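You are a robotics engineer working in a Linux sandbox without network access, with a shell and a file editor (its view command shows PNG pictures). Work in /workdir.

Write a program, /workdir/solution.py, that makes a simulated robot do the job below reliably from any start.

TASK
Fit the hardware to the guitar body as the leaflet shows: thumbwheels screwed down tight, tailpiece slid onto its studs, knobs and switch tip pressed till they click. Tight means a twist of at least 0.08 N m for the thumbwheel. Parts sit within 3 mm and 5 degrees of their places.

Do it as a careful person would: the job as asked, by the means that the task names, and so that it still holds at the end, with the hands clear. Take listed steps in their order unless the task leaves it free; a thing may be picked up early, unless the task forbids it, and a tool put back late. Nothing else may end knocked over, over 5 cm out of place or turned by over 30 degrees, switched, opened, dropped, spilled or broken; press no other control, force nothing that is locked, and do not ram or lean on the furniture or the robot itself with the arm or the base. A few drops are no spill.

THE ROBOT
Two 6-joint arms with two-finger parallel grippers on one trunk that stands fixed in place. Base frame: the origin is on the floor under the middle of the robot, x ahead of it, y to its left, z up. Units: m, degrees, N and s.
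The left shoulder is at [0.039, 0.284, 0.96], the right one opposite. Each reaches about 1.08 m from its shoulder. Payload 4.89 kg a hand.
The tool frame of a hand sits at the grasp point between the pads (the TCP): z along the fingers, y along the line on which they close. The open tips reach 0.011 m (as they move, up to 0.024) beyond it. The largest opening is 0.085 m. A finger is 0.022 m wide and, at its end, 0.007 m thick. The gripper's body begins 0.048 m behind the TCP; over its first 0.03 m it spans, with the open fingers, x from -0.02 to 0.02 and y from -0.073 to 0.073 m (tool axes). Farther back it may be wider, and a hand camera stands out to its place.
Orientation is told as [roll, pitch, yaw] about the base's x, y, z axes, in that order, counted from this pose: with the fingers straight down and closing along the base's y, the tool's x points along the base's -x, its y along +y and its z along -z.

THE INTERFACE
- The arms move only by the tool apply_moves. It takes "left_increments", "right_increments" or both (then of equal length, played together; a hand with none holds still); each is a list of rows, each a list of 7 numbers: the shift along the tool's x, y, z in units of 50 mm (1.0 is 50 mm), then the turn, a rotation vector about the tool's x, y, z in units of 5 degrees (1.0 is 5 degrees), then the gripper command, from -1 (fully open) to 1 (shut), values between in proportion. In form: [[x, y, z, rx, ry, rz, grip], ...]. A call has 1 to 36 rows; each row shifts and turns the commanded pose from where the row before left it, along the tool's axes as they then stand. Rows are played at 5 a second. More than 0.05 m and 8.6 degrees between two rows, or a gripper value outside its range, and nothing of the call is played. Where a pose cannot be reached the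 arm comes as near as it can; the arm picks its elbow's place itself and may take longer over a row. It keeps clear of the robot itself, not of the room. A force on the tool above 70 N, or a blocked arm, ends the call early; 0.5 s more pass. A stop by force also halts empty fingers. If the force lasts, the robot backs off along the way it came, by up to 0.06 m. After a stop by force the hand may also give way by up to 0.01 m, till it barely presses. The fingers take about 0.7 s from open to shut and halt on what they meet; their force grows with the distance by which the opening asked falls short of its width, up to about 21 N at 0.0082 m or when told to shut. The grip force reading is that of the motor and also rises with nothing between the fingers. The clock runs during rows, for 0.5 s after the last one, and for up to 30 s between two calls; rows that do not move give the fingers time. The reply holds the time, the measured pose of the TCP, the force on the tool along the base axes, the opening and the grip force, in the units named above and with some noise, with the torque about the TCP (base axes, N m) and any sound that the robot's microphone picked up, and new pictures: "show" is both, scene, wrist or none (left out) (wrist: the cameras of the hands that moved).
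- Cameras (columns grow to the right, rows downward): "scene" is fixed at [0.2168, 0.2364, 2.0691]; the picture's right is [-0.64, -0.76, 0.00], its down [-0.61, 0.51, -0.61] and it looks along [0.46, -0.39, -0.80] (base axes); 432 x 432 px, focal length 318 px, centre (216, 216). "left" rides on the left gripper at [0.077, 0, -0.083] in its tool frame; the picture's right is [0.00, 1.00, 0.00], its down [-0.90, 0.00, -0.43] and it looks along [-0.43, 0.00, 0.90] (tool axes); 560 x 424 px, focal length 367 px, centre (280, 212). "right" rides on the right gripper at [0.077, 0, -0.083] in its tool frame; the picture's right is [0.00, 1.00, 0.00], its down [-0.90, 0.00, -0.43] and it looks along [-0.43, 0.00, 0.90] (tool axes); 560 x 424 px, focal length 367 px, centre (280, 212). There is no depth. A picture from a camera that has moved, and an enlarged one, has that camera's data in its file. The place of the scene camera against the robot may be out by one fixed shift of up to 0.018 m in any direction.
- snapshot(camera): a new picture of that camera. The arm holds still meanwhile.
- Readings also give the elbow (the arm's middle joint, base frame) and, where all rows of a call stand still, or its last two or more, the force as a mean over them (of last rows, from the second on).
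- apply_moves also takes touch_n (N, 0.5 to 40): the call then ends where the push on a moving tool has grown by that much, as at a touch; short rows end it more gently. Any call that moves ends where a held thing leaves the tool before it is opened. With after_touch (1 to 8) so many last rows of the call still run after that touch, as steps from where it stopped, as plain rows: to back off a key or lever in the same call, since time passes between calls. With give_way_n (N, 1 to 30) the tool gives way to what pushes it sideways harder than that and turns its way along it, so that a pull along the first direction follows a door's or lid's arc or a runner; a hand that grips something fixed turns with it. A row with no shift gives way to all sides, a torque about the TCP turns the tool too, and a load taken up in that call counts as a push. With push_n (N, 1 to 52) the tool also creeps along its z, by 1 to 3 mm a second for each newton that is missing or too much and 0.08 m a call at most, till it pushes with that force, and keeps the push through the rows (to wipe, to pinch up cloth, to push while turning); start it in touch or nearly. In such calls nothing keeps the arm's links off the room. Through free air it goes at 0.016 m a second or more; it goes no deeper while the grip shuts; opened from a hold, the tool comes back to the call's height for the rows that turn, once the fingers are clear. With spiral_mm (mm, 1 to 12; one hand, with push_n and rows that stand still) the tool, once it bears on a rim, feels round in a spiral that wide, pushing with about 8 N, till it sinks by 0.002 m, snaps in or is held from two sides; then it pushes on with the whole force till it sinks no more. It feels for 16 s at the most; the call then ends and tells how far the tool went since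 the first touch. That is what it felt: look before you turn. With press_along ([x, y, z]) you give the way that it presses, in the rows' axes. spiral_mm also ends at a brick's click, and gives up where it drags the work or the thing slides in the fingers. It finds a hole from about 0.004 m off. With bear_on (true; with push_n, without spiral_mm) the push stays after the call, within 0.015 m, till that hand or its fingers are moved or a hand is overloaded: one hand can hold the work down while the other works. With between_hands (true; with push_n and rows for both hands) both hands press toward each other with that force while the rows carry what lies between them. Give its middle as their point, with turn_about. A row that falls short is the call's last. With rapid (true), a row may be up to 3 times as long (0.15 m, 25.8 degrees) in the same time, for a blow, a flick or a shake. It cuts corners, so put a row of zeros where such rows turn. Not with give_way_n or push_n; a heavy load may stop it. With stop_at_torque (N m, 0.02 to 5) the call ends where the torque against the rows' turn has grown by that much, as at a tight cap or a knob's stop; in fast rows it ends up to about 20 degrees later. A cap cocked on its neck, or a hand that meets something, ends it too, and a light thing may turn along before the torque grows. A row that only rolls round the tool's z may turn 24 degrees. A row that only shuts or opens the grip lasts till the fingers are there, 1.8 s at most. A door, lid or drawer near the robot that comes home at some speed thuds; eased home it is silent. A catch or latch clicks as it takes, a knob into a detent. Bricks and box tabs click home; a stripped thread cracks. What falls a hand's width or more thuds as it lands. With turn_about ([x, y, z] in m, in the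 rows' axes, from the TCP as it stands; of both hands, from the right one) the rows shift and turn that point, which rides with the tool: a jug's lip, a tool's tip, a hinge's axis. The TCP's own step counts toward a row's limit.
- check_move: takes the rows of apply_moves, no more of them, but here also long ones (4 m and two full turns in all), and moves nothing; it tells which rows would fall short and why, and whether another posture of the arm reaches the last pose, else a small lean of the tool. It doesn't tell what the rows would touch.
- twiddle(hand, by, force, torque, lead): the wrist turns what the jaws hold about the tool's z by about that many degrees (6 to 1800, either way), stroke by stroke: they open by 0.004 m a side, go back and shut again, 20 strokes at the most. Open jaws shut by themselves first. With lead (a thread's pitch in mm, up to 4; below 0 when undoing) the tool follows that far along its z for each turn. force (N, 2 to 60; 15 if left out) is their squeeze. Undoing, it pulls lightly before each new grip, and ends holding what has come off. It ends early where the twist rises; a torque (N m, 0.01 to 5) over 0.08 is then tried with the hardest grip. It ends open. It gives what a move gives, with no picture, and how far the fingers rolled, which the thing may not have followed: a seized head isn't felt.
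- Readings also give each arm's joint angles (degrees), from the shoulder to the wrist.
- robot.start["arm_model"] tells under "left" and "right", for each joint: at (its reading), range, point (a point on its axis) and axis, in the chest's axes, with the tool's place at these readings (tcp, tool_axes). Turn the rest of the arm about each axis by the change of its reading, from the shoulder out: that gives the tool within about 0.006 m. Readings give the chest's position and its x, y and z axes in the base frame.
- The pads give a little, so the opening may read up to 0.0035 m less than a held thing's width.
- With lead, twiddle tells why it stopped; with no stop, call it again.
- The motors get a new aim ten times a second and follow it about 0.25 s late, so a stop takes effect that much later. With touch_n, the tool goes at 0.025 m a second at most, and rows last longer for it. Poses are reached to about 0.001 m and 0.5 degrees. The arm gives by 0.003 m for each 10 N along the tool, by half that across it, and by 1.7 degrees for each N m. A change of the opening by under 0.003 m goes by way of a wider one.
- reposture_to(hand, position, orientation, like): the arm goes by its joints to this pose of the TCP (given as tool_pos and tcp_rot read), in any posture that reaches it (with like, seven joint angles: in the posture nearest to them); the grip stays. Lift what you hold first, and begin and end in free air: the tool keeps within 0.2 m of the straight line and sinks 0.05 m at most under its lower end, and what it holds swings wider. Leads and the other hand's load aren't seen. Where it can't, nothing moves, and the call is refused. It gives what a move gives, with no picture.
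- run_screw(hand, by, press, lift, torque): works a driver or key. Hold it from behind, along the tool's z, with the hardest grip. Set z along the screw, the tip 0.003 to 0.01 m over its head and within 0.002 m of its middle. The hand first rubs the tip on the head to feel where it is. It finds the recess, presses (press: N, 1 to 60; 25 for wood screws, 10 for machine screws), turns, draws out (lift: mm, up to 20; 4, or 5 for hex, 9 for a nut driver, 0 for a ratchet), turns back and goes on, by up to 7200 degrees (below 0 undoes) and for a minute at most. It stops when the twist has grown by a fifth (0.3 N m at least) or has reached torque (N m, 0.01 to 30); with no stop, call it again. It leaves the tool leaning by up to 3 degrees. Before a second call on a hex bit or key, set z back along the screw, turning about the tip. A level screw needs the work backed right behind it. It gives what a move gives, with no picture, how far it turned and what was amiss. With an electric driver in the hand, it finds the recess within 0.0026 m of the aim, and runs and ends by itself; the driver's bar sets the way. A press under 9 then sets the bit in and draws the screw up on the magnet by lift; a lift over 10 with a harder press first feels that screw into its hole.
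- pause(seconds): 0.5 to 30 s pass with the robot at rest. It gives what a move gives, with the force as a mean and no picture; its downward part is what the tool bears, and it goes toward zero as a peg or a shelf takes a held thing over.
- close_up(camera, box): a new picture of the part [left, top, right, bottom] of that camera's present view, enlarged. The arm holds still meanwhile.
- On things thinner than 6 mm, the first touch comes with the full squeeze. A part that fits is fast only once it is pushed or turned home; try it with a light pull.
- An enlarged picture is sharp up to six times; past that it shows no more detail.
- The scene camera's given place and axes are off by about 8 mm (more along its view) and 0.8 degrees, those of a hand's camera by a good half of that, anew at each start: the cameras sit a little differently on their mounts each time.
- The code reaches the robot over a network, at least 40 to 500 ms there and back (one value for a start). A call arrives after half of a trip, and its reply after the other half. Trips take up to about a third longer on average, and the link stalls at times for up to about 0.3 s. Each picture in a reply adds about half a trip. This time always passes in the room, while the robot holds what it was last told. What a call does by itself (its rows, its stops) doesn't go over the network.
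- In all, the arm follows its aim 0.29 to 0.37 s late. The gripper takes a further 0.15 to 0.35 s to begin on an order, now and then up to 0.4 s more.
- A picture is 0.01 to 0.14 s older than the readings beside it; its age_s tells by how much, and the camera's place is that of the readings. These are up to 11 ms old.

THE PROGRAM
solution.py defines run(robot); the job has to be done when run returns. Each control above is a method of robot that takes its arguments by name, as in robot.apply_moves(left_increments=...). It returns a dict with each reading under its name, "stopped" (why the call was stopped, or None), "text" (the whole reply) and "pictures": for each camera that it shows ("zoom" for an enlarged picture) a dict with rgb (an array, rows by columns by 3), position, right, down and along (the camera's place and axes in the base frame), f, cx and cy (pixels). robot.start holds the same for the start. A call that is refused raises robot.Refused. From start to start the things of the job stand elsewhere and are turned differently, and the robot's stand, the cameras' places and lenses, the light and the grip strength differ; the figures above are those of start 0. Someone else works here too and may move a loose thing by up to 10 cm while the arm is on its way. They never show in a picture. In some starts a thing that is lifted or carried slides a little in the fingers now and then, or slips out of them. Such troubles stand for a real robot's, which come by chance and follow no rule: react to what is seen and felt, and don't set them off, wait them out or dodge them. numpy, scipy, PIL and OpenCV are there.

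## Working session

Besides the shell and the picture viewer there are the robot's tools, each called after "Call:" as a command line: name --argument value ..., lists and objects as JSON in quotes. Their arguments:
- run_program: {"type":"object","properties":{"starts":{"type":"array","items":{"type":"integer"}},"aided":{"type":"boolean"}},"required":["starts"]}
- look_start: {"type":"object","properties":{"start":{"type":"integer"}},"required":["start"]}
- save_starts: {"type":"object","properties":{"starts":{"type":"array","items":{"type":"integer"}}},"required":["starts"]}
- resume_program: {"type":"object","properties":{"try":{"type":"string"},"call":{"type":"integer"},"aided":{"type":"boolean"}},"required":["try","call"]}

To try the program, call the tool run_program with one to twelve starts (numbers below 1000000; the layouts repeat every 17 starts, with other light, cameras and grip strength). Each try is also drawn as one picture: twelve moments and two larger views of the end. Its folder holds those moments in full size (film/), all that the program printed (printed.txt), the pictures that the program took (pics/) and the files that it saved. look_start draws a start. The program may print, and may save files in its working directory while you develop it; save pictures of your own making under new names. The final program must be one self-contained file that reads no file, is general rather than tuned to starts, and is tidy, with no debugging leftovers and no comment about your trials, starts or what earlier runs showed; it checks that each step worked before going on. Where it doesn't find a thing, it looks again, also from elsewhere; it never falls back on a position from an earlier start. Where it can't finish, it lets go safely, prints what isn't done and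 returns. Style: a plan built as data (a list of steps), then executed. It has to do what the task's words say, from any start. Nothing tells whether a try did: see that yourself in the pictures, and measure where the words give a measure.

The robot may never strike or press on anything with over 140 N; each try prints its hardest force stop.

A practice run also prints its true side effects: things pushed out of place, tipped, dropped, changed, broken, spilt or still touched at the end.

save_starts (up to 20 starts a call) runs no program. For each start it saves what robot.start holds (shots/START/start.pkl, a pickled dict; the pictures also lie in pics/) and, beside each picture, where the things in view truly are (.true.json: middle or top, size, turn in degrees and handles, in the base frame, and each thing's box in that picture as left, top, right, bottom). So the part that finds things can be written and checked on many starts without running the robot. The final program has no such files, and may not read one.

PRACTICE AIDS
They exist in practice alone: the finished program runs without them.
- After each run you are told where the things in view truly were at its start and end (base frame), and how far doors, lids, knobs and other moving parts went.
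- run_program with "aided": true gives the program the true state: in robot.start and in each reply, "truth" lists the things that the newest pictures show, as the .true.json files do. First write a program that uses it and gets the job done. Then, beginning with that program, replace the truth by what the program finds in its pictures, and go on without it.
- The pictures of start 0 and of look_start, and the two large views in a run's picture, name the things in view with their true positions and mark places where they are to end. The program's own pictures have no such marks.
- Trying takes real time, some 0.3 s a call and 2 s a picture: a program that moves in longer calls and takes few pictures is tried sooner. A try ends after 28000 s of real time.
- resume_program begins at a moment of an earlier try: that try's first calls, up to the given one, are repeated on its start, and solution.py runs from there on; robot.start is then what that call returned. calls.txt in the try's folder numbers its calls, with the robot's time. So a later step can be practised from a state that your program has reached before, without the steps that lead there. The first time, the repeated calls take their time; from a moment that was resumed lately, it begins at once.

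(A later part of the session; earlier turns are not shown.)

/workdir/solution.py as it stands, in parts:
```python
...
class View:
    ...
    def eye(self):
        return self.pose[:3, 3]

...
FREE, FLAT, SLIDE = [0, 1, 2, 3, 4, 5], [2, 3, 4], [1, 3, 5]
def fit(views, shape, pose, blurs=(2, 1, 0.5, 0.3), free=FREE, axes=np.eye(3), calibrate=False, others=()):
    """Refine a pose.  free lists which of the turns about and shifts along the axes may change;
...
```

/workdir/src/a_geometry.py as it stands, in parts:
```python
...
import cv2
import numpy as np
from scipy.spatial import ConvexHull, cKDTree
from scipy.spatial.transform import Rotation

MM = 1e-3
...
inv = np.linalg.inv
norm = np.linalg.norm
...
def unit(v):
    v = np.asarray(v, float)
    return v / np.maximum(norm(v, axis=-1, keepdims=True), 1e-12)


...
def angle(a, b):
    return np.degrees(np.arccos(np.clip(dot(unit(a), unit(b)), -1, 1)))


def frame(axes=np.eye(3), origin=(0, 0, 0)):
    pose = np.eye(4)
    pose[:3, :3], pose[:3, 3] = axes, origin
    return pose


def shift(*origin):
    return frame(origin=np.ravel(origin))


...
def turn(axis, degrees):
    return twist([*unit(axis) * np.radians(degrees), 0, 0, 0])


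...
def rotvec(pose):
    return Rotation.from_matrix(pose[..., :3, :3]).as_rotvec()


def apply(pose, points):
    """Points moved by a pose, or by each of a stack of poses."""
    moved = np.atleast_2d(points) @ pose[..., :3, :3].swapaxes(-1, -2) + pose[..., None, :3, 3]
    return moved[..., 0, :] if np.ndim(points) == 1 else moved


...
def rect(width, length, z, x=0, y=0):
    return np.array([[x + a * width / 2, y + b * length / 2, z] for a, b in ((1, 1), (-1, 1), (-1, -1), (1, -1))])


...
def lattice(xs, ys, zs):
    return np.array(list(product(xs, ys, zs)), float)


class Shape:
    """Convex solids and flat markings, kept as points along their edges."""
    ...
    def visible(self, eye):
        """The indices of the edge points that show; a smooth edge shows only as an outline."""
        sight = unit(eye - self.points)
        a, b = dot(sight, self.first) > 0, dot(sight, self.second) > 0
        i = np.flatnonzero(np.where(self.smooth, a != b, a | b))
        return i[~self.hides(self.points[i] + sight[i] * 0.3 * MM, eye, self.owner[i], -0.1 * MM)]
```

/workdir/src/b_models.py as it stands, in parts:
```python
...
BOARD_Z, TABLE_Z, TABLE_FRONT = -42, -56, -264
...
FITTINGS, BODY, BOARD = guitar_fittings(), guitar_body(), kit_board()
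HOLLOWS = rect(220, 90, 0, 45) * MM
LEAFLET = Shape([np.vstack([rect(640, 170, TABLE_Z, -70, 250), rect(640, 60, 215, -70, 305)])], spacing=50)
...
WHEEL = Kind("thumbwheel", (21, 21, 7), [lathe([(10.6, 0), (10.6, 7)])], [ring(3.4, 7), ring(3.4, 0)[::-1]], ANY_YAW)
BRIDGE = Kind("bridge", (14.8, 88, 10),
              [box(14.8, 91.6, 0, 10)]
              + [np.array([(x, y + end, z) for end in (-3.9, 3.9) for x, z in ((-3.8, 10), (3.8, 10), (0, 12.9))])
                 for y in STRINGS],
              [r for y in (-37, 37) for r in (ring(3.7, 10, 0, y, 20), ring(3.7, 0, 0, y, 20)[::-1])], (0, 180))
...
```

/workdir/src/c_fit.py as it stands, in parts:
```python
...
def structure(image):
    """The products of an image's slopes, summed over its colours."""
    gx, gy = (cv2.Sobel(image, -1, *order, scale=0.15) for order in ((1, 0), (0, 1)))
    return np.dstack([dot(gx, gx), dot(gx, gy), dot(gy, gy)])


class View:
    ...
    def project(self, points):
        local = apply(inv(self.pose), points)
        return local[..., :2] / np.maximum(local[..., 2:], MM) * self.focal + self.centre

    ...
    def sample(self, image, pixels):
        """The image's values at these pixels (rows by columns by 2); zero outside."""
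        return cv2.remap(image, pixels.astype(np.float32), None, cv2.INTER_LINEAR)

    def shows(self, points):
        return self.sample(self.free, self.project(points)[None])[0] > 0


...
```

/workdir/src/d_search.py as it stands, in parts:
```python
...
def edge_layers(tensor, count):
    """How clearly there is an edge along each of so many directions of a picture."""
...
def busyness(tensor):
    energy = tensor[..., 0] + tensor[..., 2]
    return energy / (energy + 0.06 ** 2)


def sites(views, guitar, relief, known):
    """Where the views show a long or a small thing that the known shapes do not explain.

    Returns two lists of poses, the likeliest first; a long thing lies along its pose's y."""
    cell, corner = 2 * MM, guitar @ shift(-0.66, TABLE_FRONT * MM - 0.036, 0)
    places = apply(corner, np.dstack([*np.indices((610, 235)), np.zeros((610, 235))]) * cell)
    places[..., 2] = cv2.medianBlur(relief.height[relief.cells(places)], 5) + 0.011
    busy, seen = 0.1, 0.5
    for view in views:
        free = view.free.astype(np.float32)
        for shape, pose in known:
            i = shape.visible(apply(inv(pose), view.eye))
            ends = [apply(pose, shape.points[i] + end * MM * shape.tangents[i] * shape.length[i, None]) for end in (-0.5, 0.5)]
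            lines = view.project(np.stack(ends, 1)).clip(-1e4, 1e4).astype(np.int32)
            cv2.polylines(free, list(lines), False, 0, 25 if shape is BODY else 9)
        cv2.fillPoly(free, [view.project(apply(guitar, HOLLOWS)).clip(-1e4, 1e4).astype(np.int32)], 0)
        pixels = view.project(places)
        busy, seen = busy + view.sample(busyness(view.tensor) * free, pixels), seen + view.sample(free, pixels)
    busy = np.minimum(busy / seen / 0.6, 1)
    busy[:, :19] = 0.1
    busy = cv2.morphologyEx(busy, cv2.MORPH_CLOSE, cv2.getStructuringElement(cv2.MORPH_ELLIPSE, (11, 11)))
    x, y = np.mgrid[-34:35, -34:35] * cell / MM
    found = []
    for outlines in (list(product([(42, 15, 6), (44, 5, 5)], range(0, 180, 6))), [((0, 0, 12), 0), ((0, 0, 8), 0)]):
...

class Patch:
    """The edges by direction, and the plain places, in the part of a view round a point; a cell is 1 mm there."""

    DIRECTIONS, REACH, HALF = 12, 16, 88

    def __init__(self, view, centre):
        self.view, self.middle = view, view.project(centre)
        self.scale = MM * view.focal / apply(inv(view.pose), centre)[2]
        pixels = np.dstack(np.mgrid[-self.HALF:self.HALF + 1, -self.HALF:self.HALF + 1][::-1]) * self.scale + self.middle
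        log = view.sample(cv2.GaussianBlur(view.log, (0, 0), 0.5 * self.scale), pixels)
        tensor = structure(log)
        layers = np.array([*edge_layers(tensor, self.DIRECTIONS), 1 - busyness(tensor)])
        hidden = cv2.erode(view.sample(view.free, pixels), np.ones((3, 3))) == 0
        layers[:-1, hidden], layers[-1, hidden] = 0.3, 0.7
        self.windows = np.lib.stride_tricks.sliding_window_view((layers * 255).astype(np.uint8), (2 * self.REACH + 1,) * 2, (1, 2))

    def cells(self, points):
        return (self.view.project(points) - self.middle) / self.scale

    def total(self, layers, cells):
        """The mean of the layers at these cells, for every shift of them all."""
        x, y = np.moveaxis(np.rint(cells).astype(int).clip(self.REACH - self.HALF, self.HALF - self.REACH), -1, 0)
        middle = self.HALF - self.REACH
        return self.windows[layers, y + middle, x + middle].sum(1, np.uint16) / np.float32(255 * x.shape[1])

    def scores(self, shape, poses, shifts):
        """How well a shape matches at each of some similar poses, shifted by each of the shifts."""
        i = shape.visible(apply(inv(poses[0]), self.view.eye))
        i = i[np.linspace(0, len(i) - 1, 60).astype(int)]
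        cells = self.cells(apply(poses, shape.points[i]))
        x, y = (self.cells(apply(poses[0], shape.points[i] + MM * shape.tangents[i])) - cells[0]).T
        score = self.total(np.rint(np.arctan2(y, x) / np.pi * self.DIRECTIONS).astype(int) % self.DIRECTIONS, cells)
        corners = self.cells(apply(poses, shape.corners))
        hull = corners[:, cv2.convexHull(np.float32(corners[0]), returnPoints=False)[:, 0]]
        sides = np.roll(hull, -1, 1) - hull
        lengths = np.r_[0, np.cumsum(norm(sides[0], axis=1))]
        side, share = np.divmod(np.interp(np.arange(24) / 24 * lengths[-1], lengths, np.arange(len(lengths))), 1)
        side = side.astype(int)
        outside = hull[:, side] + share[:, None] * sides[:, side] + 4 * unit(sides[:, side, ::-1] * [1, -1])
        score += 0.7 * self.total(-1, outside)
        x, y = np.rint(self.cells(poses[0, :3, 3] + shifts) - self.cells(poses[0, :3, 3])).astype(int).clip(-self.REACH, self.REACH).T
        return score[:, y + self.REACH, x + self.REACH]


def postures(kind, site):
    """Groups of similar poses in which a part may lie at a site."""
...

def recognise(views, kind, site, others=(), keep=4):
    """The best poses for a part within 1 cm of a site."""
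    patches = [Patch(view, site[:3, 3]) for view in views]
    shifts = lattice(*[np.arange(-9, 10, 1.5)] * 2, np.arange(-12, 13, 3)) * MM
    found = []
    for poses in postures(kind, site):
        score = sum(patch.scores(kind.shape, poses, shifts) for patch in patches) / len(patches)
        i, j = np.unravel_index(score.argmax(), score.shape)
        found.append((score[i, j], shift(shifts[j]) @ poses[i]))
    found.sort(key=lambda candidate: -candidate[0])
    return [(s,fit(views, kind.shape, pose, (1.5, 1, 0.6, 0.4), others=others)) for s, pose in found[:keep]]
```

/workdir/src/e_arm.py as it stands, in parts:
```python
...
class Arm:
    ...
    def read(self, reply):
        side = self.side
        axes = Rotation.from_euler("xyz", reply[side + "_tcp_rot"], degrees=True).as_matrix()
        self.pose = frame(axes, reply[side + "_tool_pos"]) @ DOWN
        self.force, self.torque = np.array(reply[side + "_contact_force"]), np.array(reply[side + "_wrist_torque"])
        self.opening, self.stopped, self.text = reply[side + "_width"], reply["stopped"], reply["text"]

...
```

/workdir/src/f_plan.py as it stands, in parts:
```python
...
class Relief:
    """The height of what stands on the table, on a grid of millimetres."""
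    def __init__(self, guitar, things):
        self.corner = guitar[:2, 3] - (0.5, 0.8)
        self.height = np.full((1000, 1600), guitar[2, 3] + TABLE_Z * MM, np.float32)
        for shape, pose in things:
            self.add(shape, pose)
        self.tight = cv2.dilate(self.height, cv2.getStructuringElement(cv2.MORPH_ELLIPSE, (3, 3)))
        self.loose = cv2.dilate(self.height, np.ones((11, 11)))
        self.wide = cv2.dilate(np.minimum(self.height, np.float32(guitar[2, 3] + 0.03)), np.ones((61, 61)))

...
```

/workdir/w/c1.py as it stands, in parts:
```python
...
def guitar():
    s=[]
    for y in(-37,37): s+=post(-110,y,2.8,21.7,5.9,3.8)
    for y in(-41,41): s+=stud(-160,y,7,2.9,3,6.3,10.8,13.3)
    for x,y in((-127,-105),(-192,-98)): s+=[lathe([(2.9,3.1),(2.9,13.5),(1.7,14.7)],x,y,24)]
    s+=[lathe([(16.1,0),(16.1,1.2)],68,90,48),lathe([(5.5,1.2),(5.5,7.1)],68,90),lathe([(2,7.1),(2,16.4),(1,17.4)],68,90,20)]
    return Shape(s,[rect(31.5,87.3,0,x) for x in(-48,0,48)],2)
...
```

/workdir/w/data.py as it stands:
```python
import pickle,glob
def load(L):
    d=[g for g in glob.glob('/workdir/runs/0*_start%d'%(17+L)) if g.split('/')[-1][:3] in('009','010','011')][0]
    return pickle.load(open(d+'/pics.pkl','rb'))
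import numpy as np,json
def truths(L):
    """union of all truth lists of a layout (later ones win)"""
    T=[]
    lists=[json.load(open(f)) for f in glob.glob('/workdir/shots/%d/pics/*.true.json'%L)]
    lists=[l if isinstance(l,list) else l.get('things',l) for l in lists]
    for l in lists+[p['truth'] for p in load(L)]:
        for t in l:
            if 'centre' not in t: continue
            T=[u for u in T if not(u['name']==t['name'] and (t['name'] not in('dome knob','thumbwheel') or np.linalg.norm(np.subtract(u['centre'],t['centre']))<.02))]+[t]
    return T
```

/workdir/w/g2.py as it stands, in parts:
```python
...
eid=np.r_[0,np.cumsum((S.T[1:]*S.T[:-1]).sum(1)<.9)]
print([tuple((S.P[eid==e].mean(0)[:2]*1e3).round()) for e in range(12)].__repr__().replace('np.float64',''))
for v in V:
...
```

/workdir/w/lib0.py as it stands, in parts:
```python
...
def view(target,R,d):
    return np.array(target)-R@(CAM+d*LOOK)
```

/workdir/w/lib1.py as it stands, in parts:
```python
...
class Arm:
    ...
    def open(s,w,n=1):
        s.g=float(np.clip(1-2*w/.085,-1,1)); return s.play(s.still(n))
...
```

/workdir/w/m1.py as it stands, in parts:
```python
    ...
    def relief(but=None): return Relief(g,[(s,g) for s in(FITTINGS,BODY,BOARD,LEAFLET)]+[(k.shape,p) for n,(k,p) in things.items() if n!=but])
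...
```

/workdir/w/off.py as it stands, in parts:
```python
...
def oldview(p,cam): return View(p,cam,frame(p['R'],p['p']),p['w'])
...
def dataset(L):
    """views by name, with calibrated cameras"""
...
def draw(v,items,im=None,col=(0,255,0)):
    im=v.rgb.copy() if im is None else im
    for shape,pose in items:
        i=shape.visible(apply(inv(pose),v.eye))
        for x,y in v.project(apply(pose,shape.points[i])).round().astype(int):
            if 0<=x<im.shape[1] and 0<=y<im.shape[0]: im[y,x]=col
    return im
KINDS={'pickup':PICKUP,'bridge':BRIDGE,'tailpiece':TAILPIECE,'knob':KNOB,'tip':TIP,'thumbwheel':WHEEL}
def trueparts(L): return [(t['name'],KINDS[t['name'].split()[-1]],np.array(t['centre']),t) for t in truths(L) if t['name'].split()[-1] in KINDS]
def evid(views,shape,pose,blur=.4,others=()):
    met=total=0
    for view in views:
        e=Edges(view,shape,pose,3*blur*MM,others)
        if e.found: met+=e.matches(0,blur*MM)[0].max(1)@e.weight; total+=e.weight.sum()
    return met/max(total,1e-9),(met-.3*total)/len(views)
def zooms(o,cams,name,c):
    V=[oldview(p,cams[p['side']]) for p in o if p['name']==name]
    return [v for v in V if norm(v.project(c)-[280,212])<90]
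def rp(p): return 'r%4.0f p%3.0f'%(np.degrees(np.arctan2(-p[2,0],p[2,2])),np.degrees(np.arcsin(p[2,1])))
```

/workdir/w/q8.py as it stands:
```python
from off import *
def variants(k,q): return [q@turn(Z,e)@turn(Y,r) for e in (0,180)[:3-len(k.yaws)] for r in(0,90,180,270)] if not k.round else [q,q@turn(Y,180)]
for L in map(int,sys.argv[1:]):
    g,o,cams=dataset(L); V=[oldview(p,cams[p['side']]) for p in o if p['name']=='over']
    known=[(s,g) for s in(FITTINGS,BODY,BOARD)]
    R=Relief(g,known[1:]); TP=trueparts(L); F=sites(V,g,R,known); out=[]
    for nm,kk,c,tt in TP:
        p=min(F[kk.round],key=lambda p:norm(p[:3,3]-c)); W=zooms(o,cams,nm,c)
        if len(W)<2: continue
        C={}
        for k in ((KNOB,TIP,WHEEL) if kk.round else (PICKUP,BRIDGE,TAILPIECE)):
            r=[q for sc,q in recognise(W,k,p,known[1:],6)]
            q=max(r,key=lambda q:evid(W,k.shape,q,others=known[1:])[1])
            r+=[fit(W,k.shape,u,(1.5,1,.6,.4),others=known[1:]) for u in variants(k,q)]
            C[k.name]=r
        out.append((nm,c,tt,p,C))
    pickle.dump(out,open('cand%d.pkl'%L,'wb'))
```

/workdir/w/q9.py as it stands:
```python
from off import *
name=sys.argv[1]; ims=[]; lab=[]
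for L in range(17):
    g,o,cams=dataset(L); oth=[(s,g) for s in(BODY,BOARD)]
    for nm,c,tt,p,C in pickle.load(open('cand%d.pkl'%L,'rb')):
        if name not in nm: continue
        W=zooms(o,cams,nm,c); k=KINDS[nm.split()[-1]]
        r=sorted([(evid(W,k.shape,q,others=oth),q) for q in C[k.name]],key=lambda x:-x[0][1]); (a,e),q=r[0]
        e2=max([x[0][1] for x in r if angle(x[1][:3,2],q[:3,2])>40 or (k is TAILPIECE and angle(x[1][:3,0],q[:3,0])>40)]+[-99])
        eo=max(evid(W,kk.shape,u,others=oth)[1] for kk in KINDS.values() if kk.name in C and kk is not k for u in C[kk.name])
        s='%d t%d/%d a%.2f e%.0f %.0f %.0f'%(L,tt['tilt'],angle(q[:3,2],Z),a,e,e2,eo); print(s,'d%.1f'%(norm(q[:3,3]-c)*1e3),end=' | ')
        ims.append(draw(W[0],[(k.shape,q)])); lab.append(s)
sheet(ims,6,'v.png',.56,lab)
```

View /workdir/w/v.png

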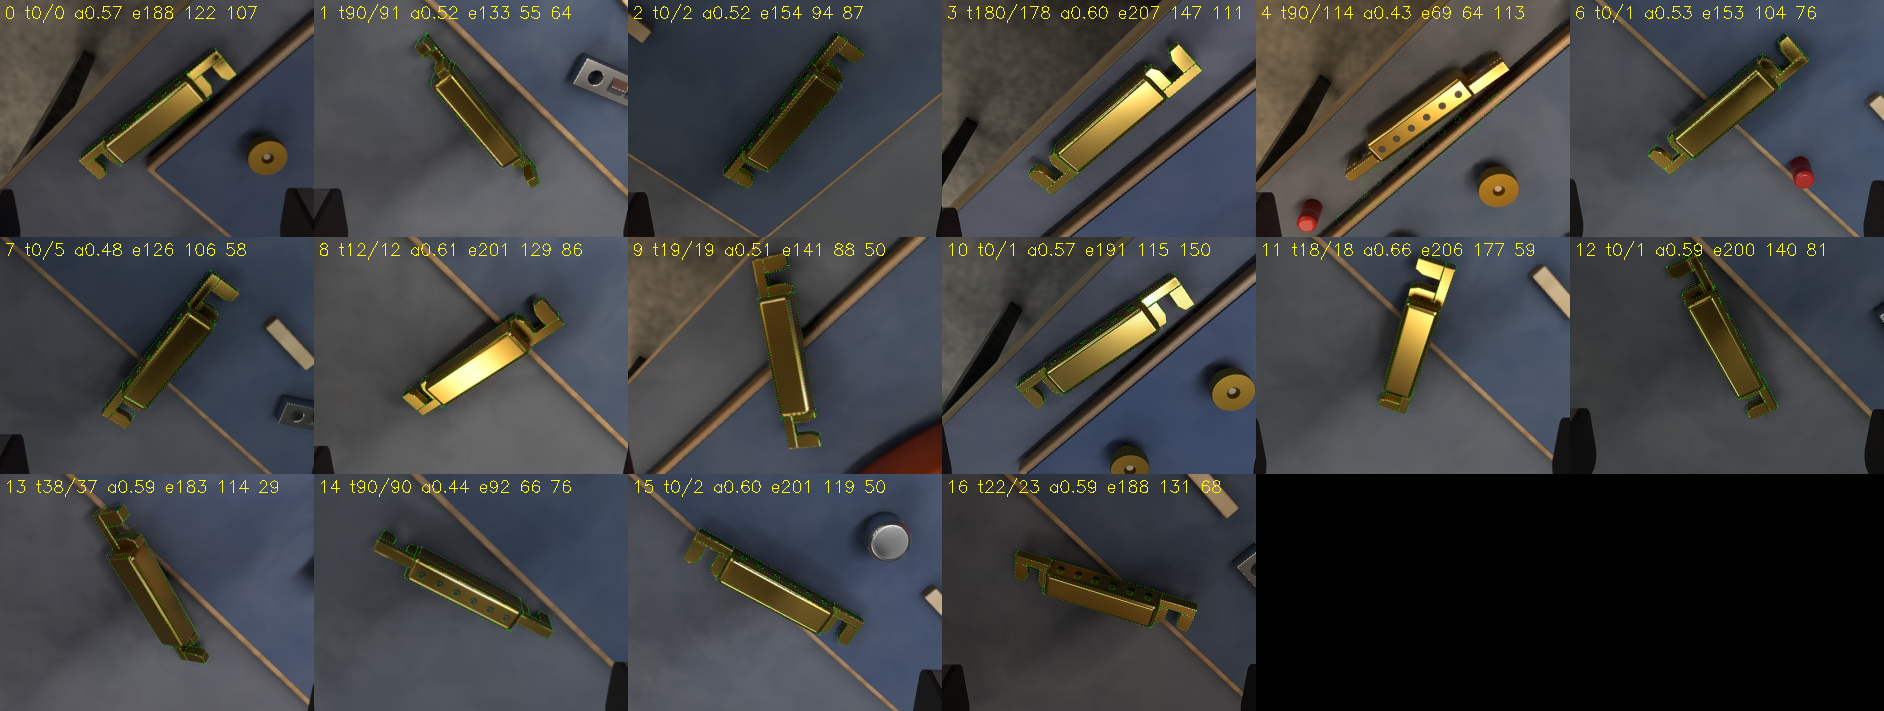

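```bash
cd /workdir/w; python3 q9.py bridge; echo; echo; cp v.png v1.png; python3 q9.py pickup; echo; echo; python3 q9.py knob; cp v.png v2.png; echo; echo; python3 q9.py tip; echo; echo; python3 q9.py wheel
```

```text
0 t31/26 a0.57 e149 119 32 d1.3 | 1 t0/1 a0.66 e221 152 27 d1.5 | 2 t0/4 a0.67 e232 151 80 d1.4 | 3 t0/1 a0.69 e241 162 51 d1.9 | 4 t0/0 a0.69 e225 145 45 d1.5 | 5 t0/1 a0.69 e206 129 27 d2.7 | 6 t0/1 a0.74 e230 137 62 d2.5 | 7 t0/2 a0.58 e168 113 31 d1.9 | 8 t0/6 a0.57 e162 132 69 d1.5 | 9 t0/1 a0.62 e183 121 72 d2.1 | 10 t6/5 a0.60 e183 122 78 d3.1 | 11 t29/31 a0.59 e172 154 59 d2.0 | 12 t0/0 a0.62 e199 150 26 d2.1 | 13 t23/19 a0.58 e176 136 81 d1.2 | 14 t13/17 a0.55 e151 106 68 d1.3 | 15 t28/25 a0.54 e148 120 70 d2.7 | 16 t0/0 a0.67 e228 140 57 d2.2 | 

0 t0/108 a0.46 e89 89 58 d10.5 | 0 t0/62 a0.48 e103 99 53 d7.5 | 0 t0/1 a0.57 e219 182 52 d0.9 | 1 t0/1 a0.53 e163 146 36 d1.1 | 1 t0/104 a0.59 e166 166 76 d13.7 | 1 t0/0 a0.58 e229 128 33 d0.3 | 2 t0/1 a0.58 e243 218 24 d1.0 | 2 t0/106 a0.71 e232 214 101 d3.4 | 2 t30/136 a0.34 e19 -28 54 d32.1 | 3 t0/0 a0.64 e280 179 36 d0.9 | 3 t15/12 a0.68 e318 202 38 d0.7 | 3 t0/0 a0.54 e214 179 42 d1.0 | 4 t0/1 a0.55 e220 217 24 d0.9 | 4 t0/112 a0.52 e124 117 89 d10.0 | 4 t0/1 a0.60 e249 184 13 d0.8 | 5 t13/13 a0.52 e150 128 27 d1.1 | 5 t0/0 a0.62 e280 152 38 d0.3 | 5 t0/1 a0.57 e239 116 36 d0.2 | 6 t0/0 a0.65 e296 201 54 d1.4 | 6 t0/0 a0.60 e254 217 57 d0.3 | 6 t0/0 a0.61 e243 152 57 d0.5 | 7 t0/0 a0.62 e281 167 41 d1.8 | 7 t0/0 a0.63 e288 178 36 d0.5 | 7 t0/89 a0.61 e193 181 49 d1.6 | 8 t0/0 a0.58 e248 224 25 d1.3 | 8 t0/7 a0.65 e255 228 29 d1.7 | 8 t0/0 a0.62 e284 190 97 d0.4 | 9 t0/0 a0.54 e212 164 37 d1.0 | 9 t0/106 a0.68 e246 214 101 d4.1 | 9 t0/0 a0.57 e233 157 61 d0.4 | 10 t0/0 a0.59 e255 185 46 d0.3 | 10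 t0/0 a0.63 e287 195 115 d0.8 | 10 t0/0 a0.54 e198 126 45 d0.6 | 11 t0/58 a0.41 e70 65 60 d15.4 | 11 t0/6 a0.53 e203 195 83 d7.3 | 11 t0/1 a0.58 e228 145 53 d0.8 | 12 t0/0 a0.60 e260 160 39 d0.2 | 12 t19/107 a0.57 e162 143 53 d8.4 | 12 t90/92 a0.58 e171 162 61 d4.0 | 13 t0/0 a0.62 e267 202 39 d1.0 | 13 t0/0 a0.65 e260 168 51 d0.3 | 13 t0/0 a0.60 e257 122 32 d0.6 | 14 t0/0 a0.60 e254 195 43 d0.8 | 14 t0/0 a0.67 e290 160 37 d0.3 | 14 t18/17 a0.61 e249 113 33 d1.3 | 15 t0/0 a0.57 e223 205 21 d1.1 | 15 t16/94 a0.48 e120 94 34 d1.7 | 15 t20/18 a0.50 e173 172 47 d0.9 | 16 t0/1 a0.57 e237 193 40 d0.9 | 16 t0/105 a0.49 e114 103 73 d10.9 | 16 t90/87 a0.53 e139 131 91 d2.2 | 

0 t180/178 a0.73 e58 29 33 d1.3 | 0 t0/0 a0.72 e59 25 21 d0.6 | 1 t0/0 a0.70 e63 24 21 d0.6 | 1 t0/0 a0.63 e52 24 17 d0.7 | 3 t0/0 a0.73 e68 32 4 d0.4 | 3 t90/88 a0.36 e8 6 9 d2.9 | 4 t0/0 a0.69 e61 32 14 d0.6 | 4 t0/0 a0.69 e61 22 17 d0.9 | 5 t0/0 a0.73 e65 32 25 d0.6 | 6 t0/0 a0.77 e60 26 26 d0.4 | 6 t0/1 a0.67 e47 24 21 d0.6 | 7 t0/2 a0.61 e40 22 15 d0.4 | 8 t0/79 a0.42 e17 -6 -10 d25.4 | 8 t0/1 a0.66 e54 26 15 d0.4 | 9 t0/0 a0.70 e50 20 20 d0.3 | 10 t0/0 a0.73 e55 27 24 d0.3 | 10 t0/0 a0.69 e61 24 23 d0.6 | 11 t0/80 a0.36 e6 -0 -0 d31.1 | 11 t0/0 a0.72 e65 32 24 d0.7 | 12 t0/1 a0.61 e49 20 19 d1.2 | 13 t0/1 a0.72 e63 27 26 d0.5 | 14 t0/2 a0.70 e51 22 20 d0.4 | 14 t0/1 a0.60 e47 20 -8 d0.6 | 15 t0/1 a0.78 e64 32 28 d0.3 | 15 t0/1 a0.69 e55 22 18 d0.6 | 16 t0/0 a0.71 e64 28 21 d0.3 | 16 t0/0 a0.79 e63 31 25 d0.3 | 

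1 t0/0 a0.85 e50 35 3 d0.5 | 2 t0/0 a0.86 e51 36 -4 d0.3 | 6 t0/0 a0.82 e47 36 4 d0.4 | 14 t0/0 a0.78 e44 32 -8 d0.3 | 16 t0/0 a0.80 e45 35 -8 d0.2 | 
Traceback (most recent call last):
  File "/workdir/w/q9.py", line 13, in <module>
    sheet(ims,6,'v.png',.56,lab)
    ~~~~~^^^^^^^^^^^^^^^^^^^^^^^
  File "/workdir/w/sheet.py", line 4, in sheet
    h=max(i.shape[0] for i in ims); w=max(i.shape[1] for i in ims)
ValueError: max() iterable argument is empty
```

View /workdir/w/v1.png

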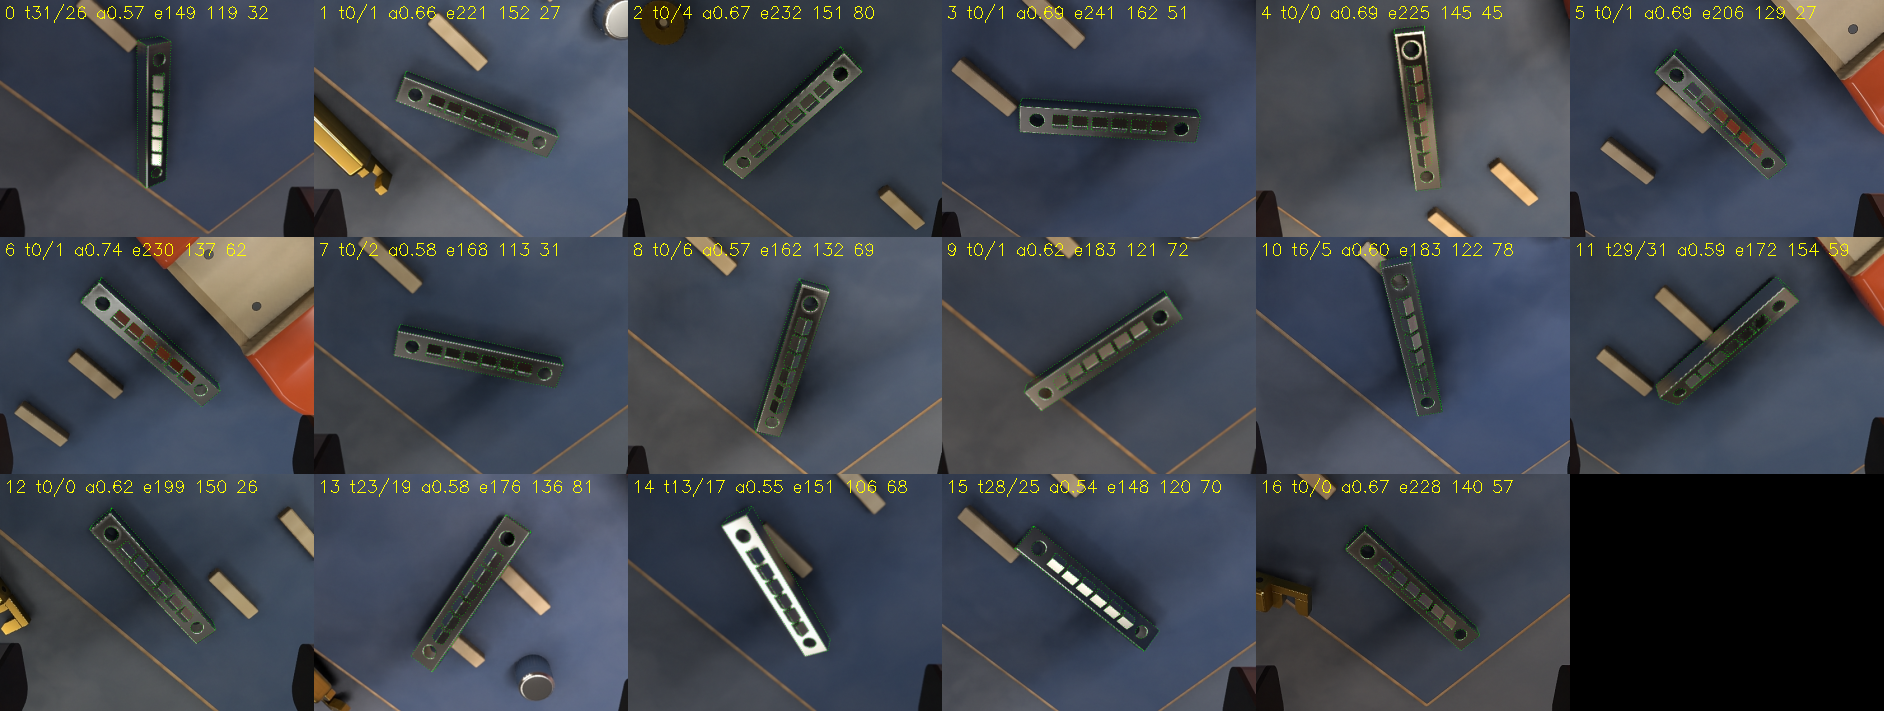

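```bash
cd /workdir/w; python3 - <<'E'
s=open('/workdir/src/d_search.py').read()
# shared mask of unexplained pixels
a=s.index("        free = view.free.astype(np.float32)"); b=s.index("        cv2.fillPoly(free")
s=s[:a]+"        free = unexplained(view, guitar, 7 * MM)\n"+s[b:]
s=s.replace("def sites(views, guitar, relief, known):",'''def unexplained(view, guitar, width):
    """The picture's free pixels, less a band along each edge of the table, the board and the guitar."""
    free = view.free.astype(np.float32)
    for shape in (TABLE, BOARD, BODY, FITTINGS):
        i = shape.visible(apply(inv(guitar), view.eye))
        ends = [shape.points[i] + end * MM * shape.tangents[i] * shape.length[i, None] for end in (-0.5, 0.5)]
        lines = view.project(apply(guitar, np.stack(ends, 1))).clip(-1e4, 1e4).astype(np.int32)
        band = width * (3 if shape is BODY else 1) * view.focal / (view.eye[2] - guitar[2, 3] + 0.04)
        cv2.polylines(free, list(lines), False, 0, int(band))
    return free


def sites(views, guitar, relief):''')
s=s.replace("def __init__(self, view, centre):","def __init__(self, view, centre, guitar):")
s=s.replace("cv2.erode(view.sample(view.free, pixels), np.ones((3, 3))) == 0","view.sample(unexplained(view, guitar, 4 * MM), pixels) < 1")
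s=s.replace("""        i = i[np.linspace(0, len(i) - 1, 60).astype(int)]
""","""        shown = shape.length[i].sum() / shape.length.sum()
        i = i[np.linspace(0, len(i) - 1, 60).astype(int)]
""")
s=s.replace("score += 0.7 * self.total(-1, outside)","score = (score - 0.25) * shown + 0.3 * self.total(-1, outside)")
a=s.index("def recognise")
s=s[:a]+'''def recognise(views, kind, site, relief, others=()):
    """The best poses for a part within 1 cm of a site."""
    patches = [Patch(view, site[:3, 3], relief.guitar) for view in views]
    across, heights = lattice(*[np.arange(-10.5, 11, 1.5)] * 2, [0]) * MM, np.arange(-12, 13, 2) * MM
    shifts = (across[:, None] + heights[:, None] * Z).reshape(-1, 3)
    underside = kind.shape.points[np.linspace(0, len(kind.shape.points) - 1, 50).astype(int)]
    found = []
    for poses in postures(kind, site):
        score = sum(patch.scores(kind.shape, poses, shifts) for patch in patches) / len(patches)
        gap = relief.gap(apply(poses, underside)[:, None] + across[:, None], relief.inner)[..., None] + heights
        score -= np.maximum(-10 * (gap + MM), 3 * (gap - 2 * MM)).clip(0, 0.1).reshape(score.shape)
        i, j = np.unravel_index(score.argmax(), score.shape)
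        found.append((score[i, j], shift(shifts[j]) @ poses[i]))
    found.sort(key=lambda candidate: -candidate[0])
    return [(s,fit(views, kind.shape, pose, (1.5, 1, 0.6, 0.4), others=others)) for s, pose in found[:6]]
'''
open('/workdir/src/d_search.py','w').write(s)
s=open('/workdir/src/b_models.py').read()
s=s.replace("HOLLOWS = ","TABLE = Shape(marks=[rect(1600, 1000, TABLE_Z, -50, TABLE_FRONT + 500)], spacing=20)\nHOLLOWS = ")
open('/workdir/src/b_models.py','w').write(s)
s=open('/workdir/src/f_plan.py').read()
s=s.replace("self.corner = guitar[:2, 3] - (0.5, 0.8)","self.guitar, self.corner = guitar, guitar[:2, 3] - (0.5, 0.8)")
s=s.replace("        self.tight = ","        self.inner = cv2.erode(self.height, np.ones((3, 3)))\n        self.tight = ")
open('/workdir/src/f_plan.py','w').write(s)
for f in('q8.py','q9.py'):
    s=open(f).read()
    s=s.replace("sites(V,g,R,known)","sites(V,g,R)").replace("recognise(W,k,p,known[1:],6)","recognise(W,k,p,R,known[1:])")
    open(f,'w').write(s)
s=open('q9.py').read()
s=s.replace("print(s,'d%.1f'%(norm(q[:3,3]-c)*1e3),end=' | ')","d=norm(q[:3,3]-c)*1e3; bad=d>(3.5 if k is BRIDGE else 2.2) or abs(angle(q[:3,2],Z)-tt['tilt'])>6 or e-max(e2,eo)<.06*e\n        if not bad: continue\n        print(nm,s,'d%.1f'%d,'site %.0f'%(norm((p[:3,3]-c)[:2])*1e3))")
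s=s.replace("ims.append(draw(W[0],[(k.shape,q)])); lab.append(s)","ims+=[draw(v,[(k.shape,q)]) for v in W[:2]]; lab+=[s,nm]")
open('q9.py','w').write(s)
E
time (python3 q8.py 0 1 2 3 4 5 6 7 8 &  python3 q8.py 9 10 11 12 13 14 15 16; wait); python3 q9.py ''
```

```text
cream pickup 0 t0/159 a0.51 e89 89 58 d6.0 site 6
tailpiece 1 t90/83 a0.38 e48 40 47 d7.5 site 18
cream pickup 4 t0/0 a0.55 e220 217 11 d0.9 site 2
tailpiece 4 t90/73 a0.42 e81 71 106 d3.6 site 8
silver pickup 7 t0/89 a0.61 e193 181 50 d1.6 site 2
black pickup 8 t0/7 a0.65 e255 228 24 d1.6 site 4
black pickup 10 t0/112 a0.67 e203 181 72 d14.1 site 3
silver pickup 12 t90/141 a0.58 e155 145 80 d12.0 site 15
black pickup 14 t0/1 a0.53 e188 126 29 d10.0 site 6
real	2m1.148s
user	3m50.067s
sys	0m3.558s
```

View /workdir/w/v.png

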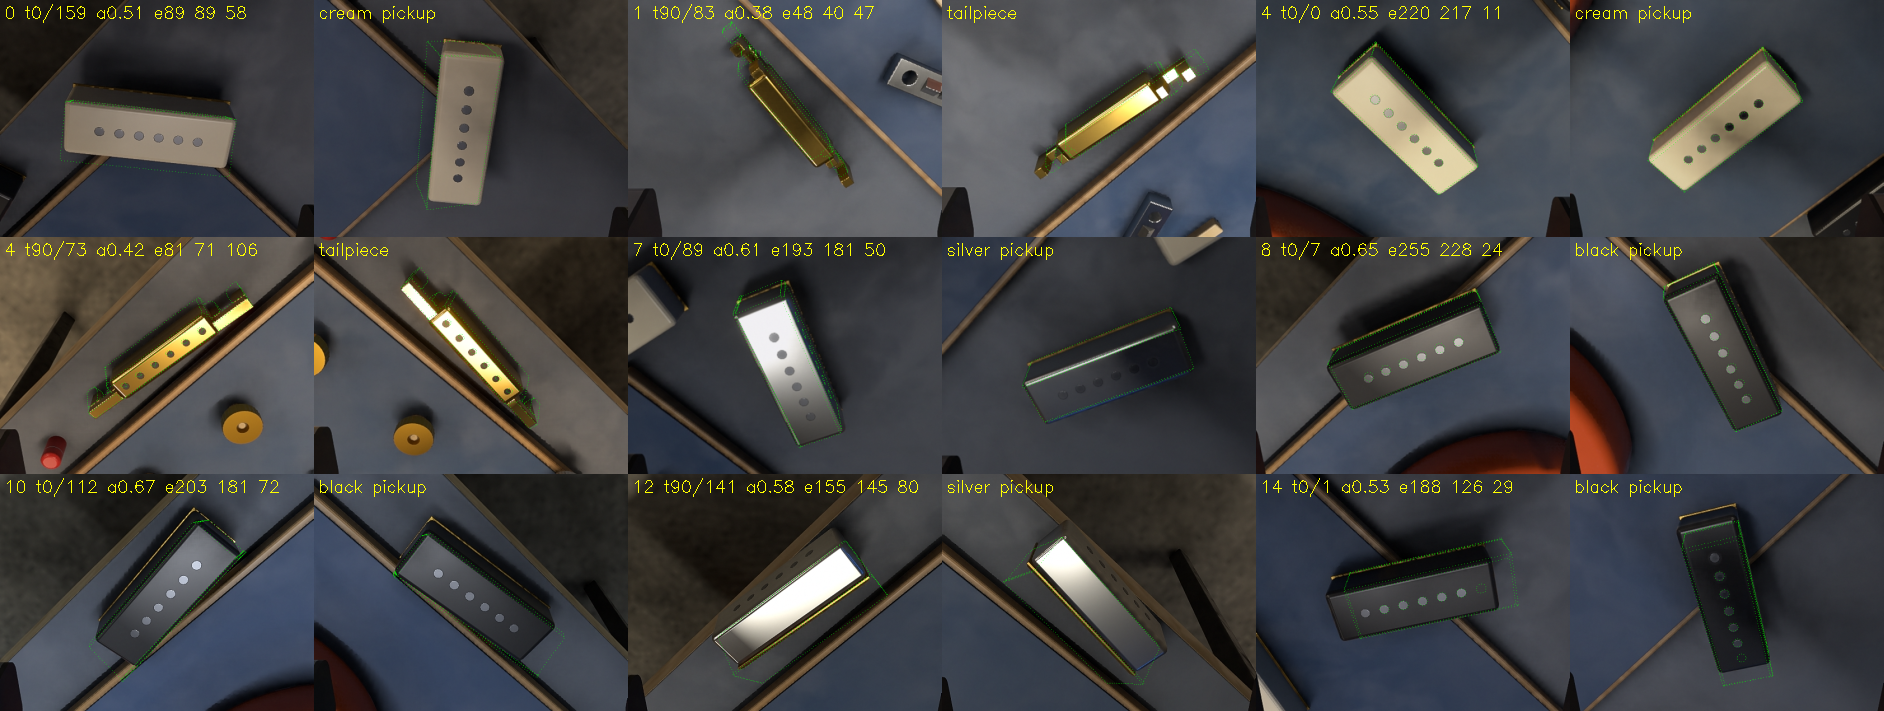

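```bash
cd /workdir/w; cat > q10.py <<'E'
from off import *
for L in map(int,sys.argv[1:]):
    g,o,cams=dataset(L); oth=[(s,g) for s in(BODY,BOARD)]; OV=[oldview(p,cams[p['side']]) for p in o if p['name']=='over']
    cand={tuple(c):C for nm,c,tt,p,C in pickle.load(open('cand%d.pkl'%L,'rb'))}; out=[]
    for nm,k,c,tt in trueparts(L):
        W=zooms(o,cams,nm,c); nz=len(W)
        W+=sorted([v for v in OV if v.shows(c[None])[0]],key=lambda v:norm(v.project(c)-v.centre))[:3]
        if tt['tilt']==0: r=[shift(c)@turn(Z,tt['yaw']+e) for e in(0,180,90,270)[:1 if k.round else 4]]; free=[2,3,4,5]
        else:
            free=FREE; r=list(cand.get(tuple(c),{}).get(k.name,[]))
            if k.round: r+=[shift(c)@turn(Z,y)@turn(Y,tt['tilt']) for y in range(0,360,20)]
            elif tt['tilt']==90: r+=[shift(c)@turn(Z,y)@turn(Y,s) for y in range(0,360//len(k.yaws),8) for s in(90,-90)]
        r=[fit(W,k.shape,q,(1.5,1,.6,.4),free,others=oth) for q in r]
        r=[(evid(W,k.shape,q,others=oth)[1]-100*(norm(q[:3,3]-c)>.0036)-100*(abs(angle(q[:3,2],Z)-tt['tilt'])>6),q) for q in r]
        e,q=max(r,key=lambda x:x[0]); out.append((nm,k.name,q))
        if norm(q[:3,3]-c)>.0032 or abs(angle(q[:3,2],Z)-tt['tilt'])>5 or tt['tilt']==90: print(L,nm,nz,'e%.0f'%e,(q[:3,3]-c)*1e3,tt['tilt'],rp(q))
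    pickle.dump(out,open('gt%d.pkl'%L,'wb')); assert len(out)==10,L
E
time (python3 q10.py 0 1 2 3 4 5 6 7 8 &  python3 q10.py 9 10 11 12 13 14 15 16; wait)
cat >> off.py <<'E'
def gt(L): return [(nm,[k for k in KINDS.values() if k.name==kn][0],q) for nm,kn,q in pickle.load(open('/workdir/w/gt%d.pkl'%L,'rb'))]
def err(k,p,q):
    a=angle(p[:3,2],q[:3,2])
    if not k.round: a=min(np.degrees(norm(rotvec(inv(p)@q@turn(Z,y)))) for y in k.yaws)
    if k is WHEEL: a=min(a,180-a)
    return norm(p[:3,3]-q[:3,3])*1e3,a
E
```

```text
9 dome knob 0 e-13 [ 0.75 -1.6  -1.86] 90 r  95 p  1
9 thumbwheel 0 e21 [-0.17 -0.68  3.16] 0 r  -0 p  0
12 silver pickup 2 e93 [-0.45 -0.01 -2.04] 90 r -87 p -2
14 thumbwheel 0 e21 [ 0.16 -0.2   3.56] 0 r  -0 p  0
14 tailpiece 2 e32 [ 0.36 -0.07  1.65] 90 r  93 p  1
15 cream pickup 2 e105 [-0.98 -0.86  3.27] 0 r  -0 p  0
16 silver pickup 2 e105 [-0.12 -0.51 -1.08] 90 r -84 p -1
0 thumbwheel 0 e-75 [0.57 0.32 3.73] 0 r  -0 p  0
0 saddle bridge 2 e-50 [-0.19  0.11 -1.24] 31 r-155 p -0
1 tailpiece 2 e27 [-0.04 -0.41  0.09] 90 r -90 p -0
3 dome knob 2 e13 [-0.07 -0.33  0.78] 90 r  90 p -2
4 tailpiece 2 e28 [-0.85 -0.43  3.  ] 90 r  88 p -2
5 tailpiece 0 e-24 [-0.11 -0.07 -2.3 ] 90 r -89 p  2
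7 dome knob 0 e-86 [-0.4   1.08  5.64] 0 r  -0 p  0
7 switch tip 0 e16 [ 2.39 -0.62  1.19] 90 r  93 p -1
real	0m40.716s
user	1m16.254s
sys	0m1.113s
```

```bash
cd /workdir/w; sed -i 's/^        W+=sorted/        if nz<2: W+=sorted/' q10.py; (python3 q10.py 0 1 2 3 4 5 6 7 8 &  python3 q10.py 9 10 11 12 13 14 15 16; wait) | grep -v wheel
python3 - <<'E'
s=open('/workdir/src/d_search.py').read()
a=s.index("class Patch")
s=s[:a]+'''class Patch:
    """The edges by direction, and the plain places, round a point of a view, in cells of a given size."""

    DIRECTIONS, REACH = 12, 14

    def __init__(self, view, free, centre, radius, cell):
        self.view, self.middle, self.half = view, view.project(centre), int(1.25 * radius / cell) + 8
        self.scale = cell * view.focal / apply(inv(view.pose), centre)[2]
        steps = np.arange(-self.half - self.REACH, self.half + self.REACH + 1)
        pixels = np.dstack(np.meshgrid(steps, steps)) * self.scale + self.middle
        tensor = structure(view.sample(cv2.GaussianBlur(view.log, (0, 0), 0.5 * self.scale), pixels))
        layers = np.array([*edge_layers(tensor, self.DIRECTIONS), 1 - busyness(tensor)])
        hidden = cv2.erode(view.sample(free, pixels), np.ones((3, 3))) < 1
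        layers[:-1, hidden], layers[-1, hidden] = 0.3, 0.7
        self.windows = sliding_window_view((layers * 255).astype(np.uint8), (2 * self.REACH + 1,) * 2, (1, 2))

    def cells(self, points):
        return (self.view.project(points) - self.middle) / self.scale

    def mean(self, layers, cells):
        """The mean of the layers at these cells, for every shift of them all."""
        x, y = np.moveaxis(np.rint(cells).astype(int).clip(-self.half, self.half) + self.half, -1, 0)
        return self.windows[layers, y, x].sum(1, np.uint16) / np.float32(255 * x.shape[1])

    def scores(self, shape, poses, shifts):
        """How well a shape matches at each of some similar poses, moved by each of the shifts."""
        i = shape.visible(apply(inv(poses[0]), self.view.eye))
        shown = shape.length[i].sum() / shape.length.sum()
        i = i[np.linspace(0, len(i) - 1, 120).astype(int)]
        cells = self.cells(apply(poses, shape.points[i]))
        x, y = (self.cells(apply(poses[0], shape.points[i] + MM * shape.tangents[i])) - cells[0]).T
        edges = self.mean(np.rint(np.arctan2(y, x) / np.pi * self.DIRECTIONS).astype(int) % self.DIRECTIONS, cells)
        corners = self.cells(apply(poses, shape.corners))
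        hull = corners[:, cv2.convexHull(np.float32(corners[0]), returnPoints=False)[:, 0]]
        sides = np.roll(hull, -1, 1) - hull
        lengths = np.r_[0, np.cumsum(norm(sides[0], axis=1))]
        place = np.interp(np.arange(40) / 40 * lengths[-1], lengths, np.arange(len(lengths)))
        k = place.astype(int)
        outside = hull[:, k] + (place - k)[:, None] * sides[:, k] + 3.5 * unit(sides[:, k, ::-1] * [1, -1])
        score = (edges - 0.25) * shown + 0.3 * self.mean(-1, outside)
        moved = self.cells(poses[0, :3, 3] + shifts) - self.cells(poses[0, :3, 3])
        x, y = np.rint(moved).astype(int).clip(-self.REACH, self.REACH).T + self.REACH
        return score[:, y, x]


def postures(kind, site, step):
    """Groups of similar poses in which a part may lie at a site; step is the angle between those of a group."""
    if kind.round:
        lying = [turn(Z, yaw) @ turn(Y, 90) for yaw in range(0, 360, 20)]
        return [np.array([shift(site[:3, 3]) @ posture]) for posture in (frame(), turn(Y, 180), *lying)]
    leans = np.array([turn(Z, yaw * step) @ turn(X, pitch * 2 * step) for yaw in (0, -1, 1, -2, 2) for pitch in (0, -1, 1)])
    return [site @ leans @ turn(Z, end) @ turn(Y, roll)
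            for end in (0, 180)[:3 - len(kind.yaws)] for roll in range(0, 360, 5 * step)]


def recognise(views, kind, site, relief, others=()):
    """The best poses for a part that rests within 2 cm of a site."""
    masks = [unexplained(view, relief.guitar, 3 * MM) for view in views]
    underside = kind.shape.points[np.linspace(0, len(kind.shape.points) - 1, 50).astype(int)]
    for cell, step in ((1.5 * MM if kind.round else 2 * MM, 6), (MM, 3)):
        patches = [Patch(view, free, site[:3, 3], kind.radius, cell) for view, free in zip(views, masks)]
        across, heights = lattice(*[np.arange(-7, 8)] * 2, [0]) * 1.4 * cell, np.arange(-5, 6) * 1.6 * cell
        shifts = (across[:, None] + heights[:, None] * Z).reshape(-1, 3)
        found = []
        for poses in postures(kind, site, step):
            score = sum(patch.scores(kind.shape, poses, shifts) for patch in patches) / len(patches)
            gap = relief.gap(apply(poses, underside)[:, None] + across[:, None], relief.inner)[..., None] + heights
            score -= np.maximum(-10 * (gap + cell), 3 * (gap - 2 * cell)).clip(0, 0.1).reshape(score.shape)
            i, j = np.unravel_index(score.argmax(), score.shape)
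            found.append((score[i, j], shift(shifts[j]) @ poses[i]))
        found.sort(key=lambda candidate: -candidate[0])
        origin, length = found[0][1][:3, 3], found[0][1][:3, 1]
        side = unit(np.cross(length, Z + 1e-3 * X))
        site = frame(np.c_[side, length, np.cross(side, length)], origin)
    return [(s,fit(views, kind.shape, pose, (1.5, 1, 0.6, 0.4), others=others)) for s, pose in found[:6]]
'''
open('/workdir/src/d_search.py','w').write(s)
s=open('/workdir/src/a_geometry.py').read()
s=s.replace("import numpy as np\n","import numpy as np\nfrom numpy.lib.stride_tricks import sliding_window_view\n")
open('/workdir/src/a_geometry.py','w').write(s)
E
cat > q8.py <<'E'
from off import *
def variants(k,q): return [q@turn(Z,e)@turn(Y,r) for e in (0,180)[:3-len(k.yaws)] for r in(0,90,180,270)][1:] if not k.round else [q@turn(Y,180)]
ims=[];lab=[]; T=[]
for L in range(int(sys.argv[1]),17,2):
    g,o,cams=dataset(L); oth=[(s,g) for s in(BODY,BOARD)]; R=Relief(g,oth); rng=np.random.default_rng(L+int(sys.argv[2])); out=[]
    for nm,k,G in gt(L):
        c=G[:3,3]; W=zooms(o,cams,nm,c)
        if len(W)<2: continue
        d=unit(rng.normal(size=3)*[1,1,0])*(.006 if k.round else .013); p=shift(c+d)@turn(Z,np.degrees(np.arctan2(-G[0,1],G[1,1]))+rng.uniform(-10,10))
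        p[2,3]=R.height[R.cells(p[:3,3])]+.011
        t=time.time(); r=[q for sc,q in recognise(W,k,p,R,oth)]
        ev=lambda q:evid(W,k.shape,q,others=oth)[1]
        q=max(r,key=ev); r+=[fit(W,k.shape,u,(1.5,1,.6,.4),others=oth) for u in variants(k,q)]; q=max(r,key=ev); T.append(time.time()-t)
        out.append((nm,k.name,G,r))
        d,a=err(k,q,G)
        if d>2.2 or a>5: print(L,nm,'d%.1f a%.0f'%(d,a),'e %.0f true %.0f'%(ev(q),ev(G)),rp(G),'best cand err',min([err(k,u,G) for u in r],key=lambda e:e[0]+e[1]/3).__repr__().replace('np.float64','')[:60],flush=True)
    pickle.dump(out,open('c%s_%d.pkl'%(sys.argv[2],L),'wb'))
print(np.mean(T),len(T))
E
time (python3 q8.py 0 0 &  python3 q8.py 1 0; wait)
```

```text
9 dome knob 0 e-13 [ 0.75 -1.6  -1.86] 90 r  95 p  1
12 silver pickup 2 e111 [ 0.36  0.26 -3.22] 90 r  90 p  3
14 tailpiece 2 e92 [ 0.23  0.11 -0.32] 90 r  90 p -0
16 silver pickup 2 e139 [ 1.41 -1.24 -1.35] 90 r  87 p  2
1 tailpiece 2 e133 [-0.06 -0.29 -0.16] 90 r -91 p -0
3 dome knob 2 e48 [ 0.03 -0.32  0.2 ] 90 r  89 p -1
4 tailpiece 2 e64 [-0.14 -0.69  0.84] 90 r  88 p -2
5 tailpiece 0 e-24 [-0.11 -0.07 -2.3 ] 90 r -89 p  2
7 dome knob 0 e-86 [-0.4   1.08  5.64] 0 r  -0 p  0
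7 switch tip 0 e16 [ 2.39 -0.62  1.19] 90 r  93 p -1
3 black pickup d7.1 a99 e 106 true 319 r   8 p-10 best cand err ((7.441560207380829), (10.220187280995628))
4 tailpiece d8.5 a16 e 60 true 64 r  88 p -2 best cand err ((8.510298168885427), (15.580574902422399))
7 silver pickup d1.6 a90 e 193 true 174 r  -0 p  0 best cand err ((0.12088719383992831), (1.305392984855641))
6 tailpiece d4.0 a5 e 130 true 152 r  -0 p  0 best cand err ((3.990128167131537), (5.180824697938356))
8 black pickup d1.9 a7 e 255 true 318 r  -0 p  0 best cand err ((1.9135709358597244), (7.22374186520328))
10 saddle bridge d10.1 a1 e 102 true 183 r  -0 p  6 best cand err ((10.096402977161265), (0.5844790481001246))
12 silver pickup d5.8 a65 e 188 true 111 r  90 p  3 best cand err ((1.2722083298704097), (6.859714188561272))
13 saddle bridge d0.5 a179 e 136 true 176 r -19 p -5 best cand err ((1.3013379757608654), (12.482299917266879))
13 tailpiece d10.3 a38 e 15 true 183 r -37 p  8 best cand err ((12.40440526926505), (20.72877466893028))
15 silver pickup d21.0 a147 e -4 true 205 r -15 p  7 best cand err ((15.054610046375789), (8.952579639827553))
14 saddle bridge d0.6 a5 e 152 true 151 r -17 p  4 best cand err ((0.0021414266586359046), (0.009166271911783522))
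0.8458565381857065 52
16 silver pickup d3.7 a163 e 175 true 139 r  87 p  2 best cand err ((0.07874092075706443), (0.11309575160675073))
16 tailpiece d19.7 a6 e 56 true 187 r  21 p 12 best cand err ((19.68288833041113), (5.837021150805838))
0.7891160883009434 64
real	0m54.973s
user	1m41.562s
sys	0m0.601s
```

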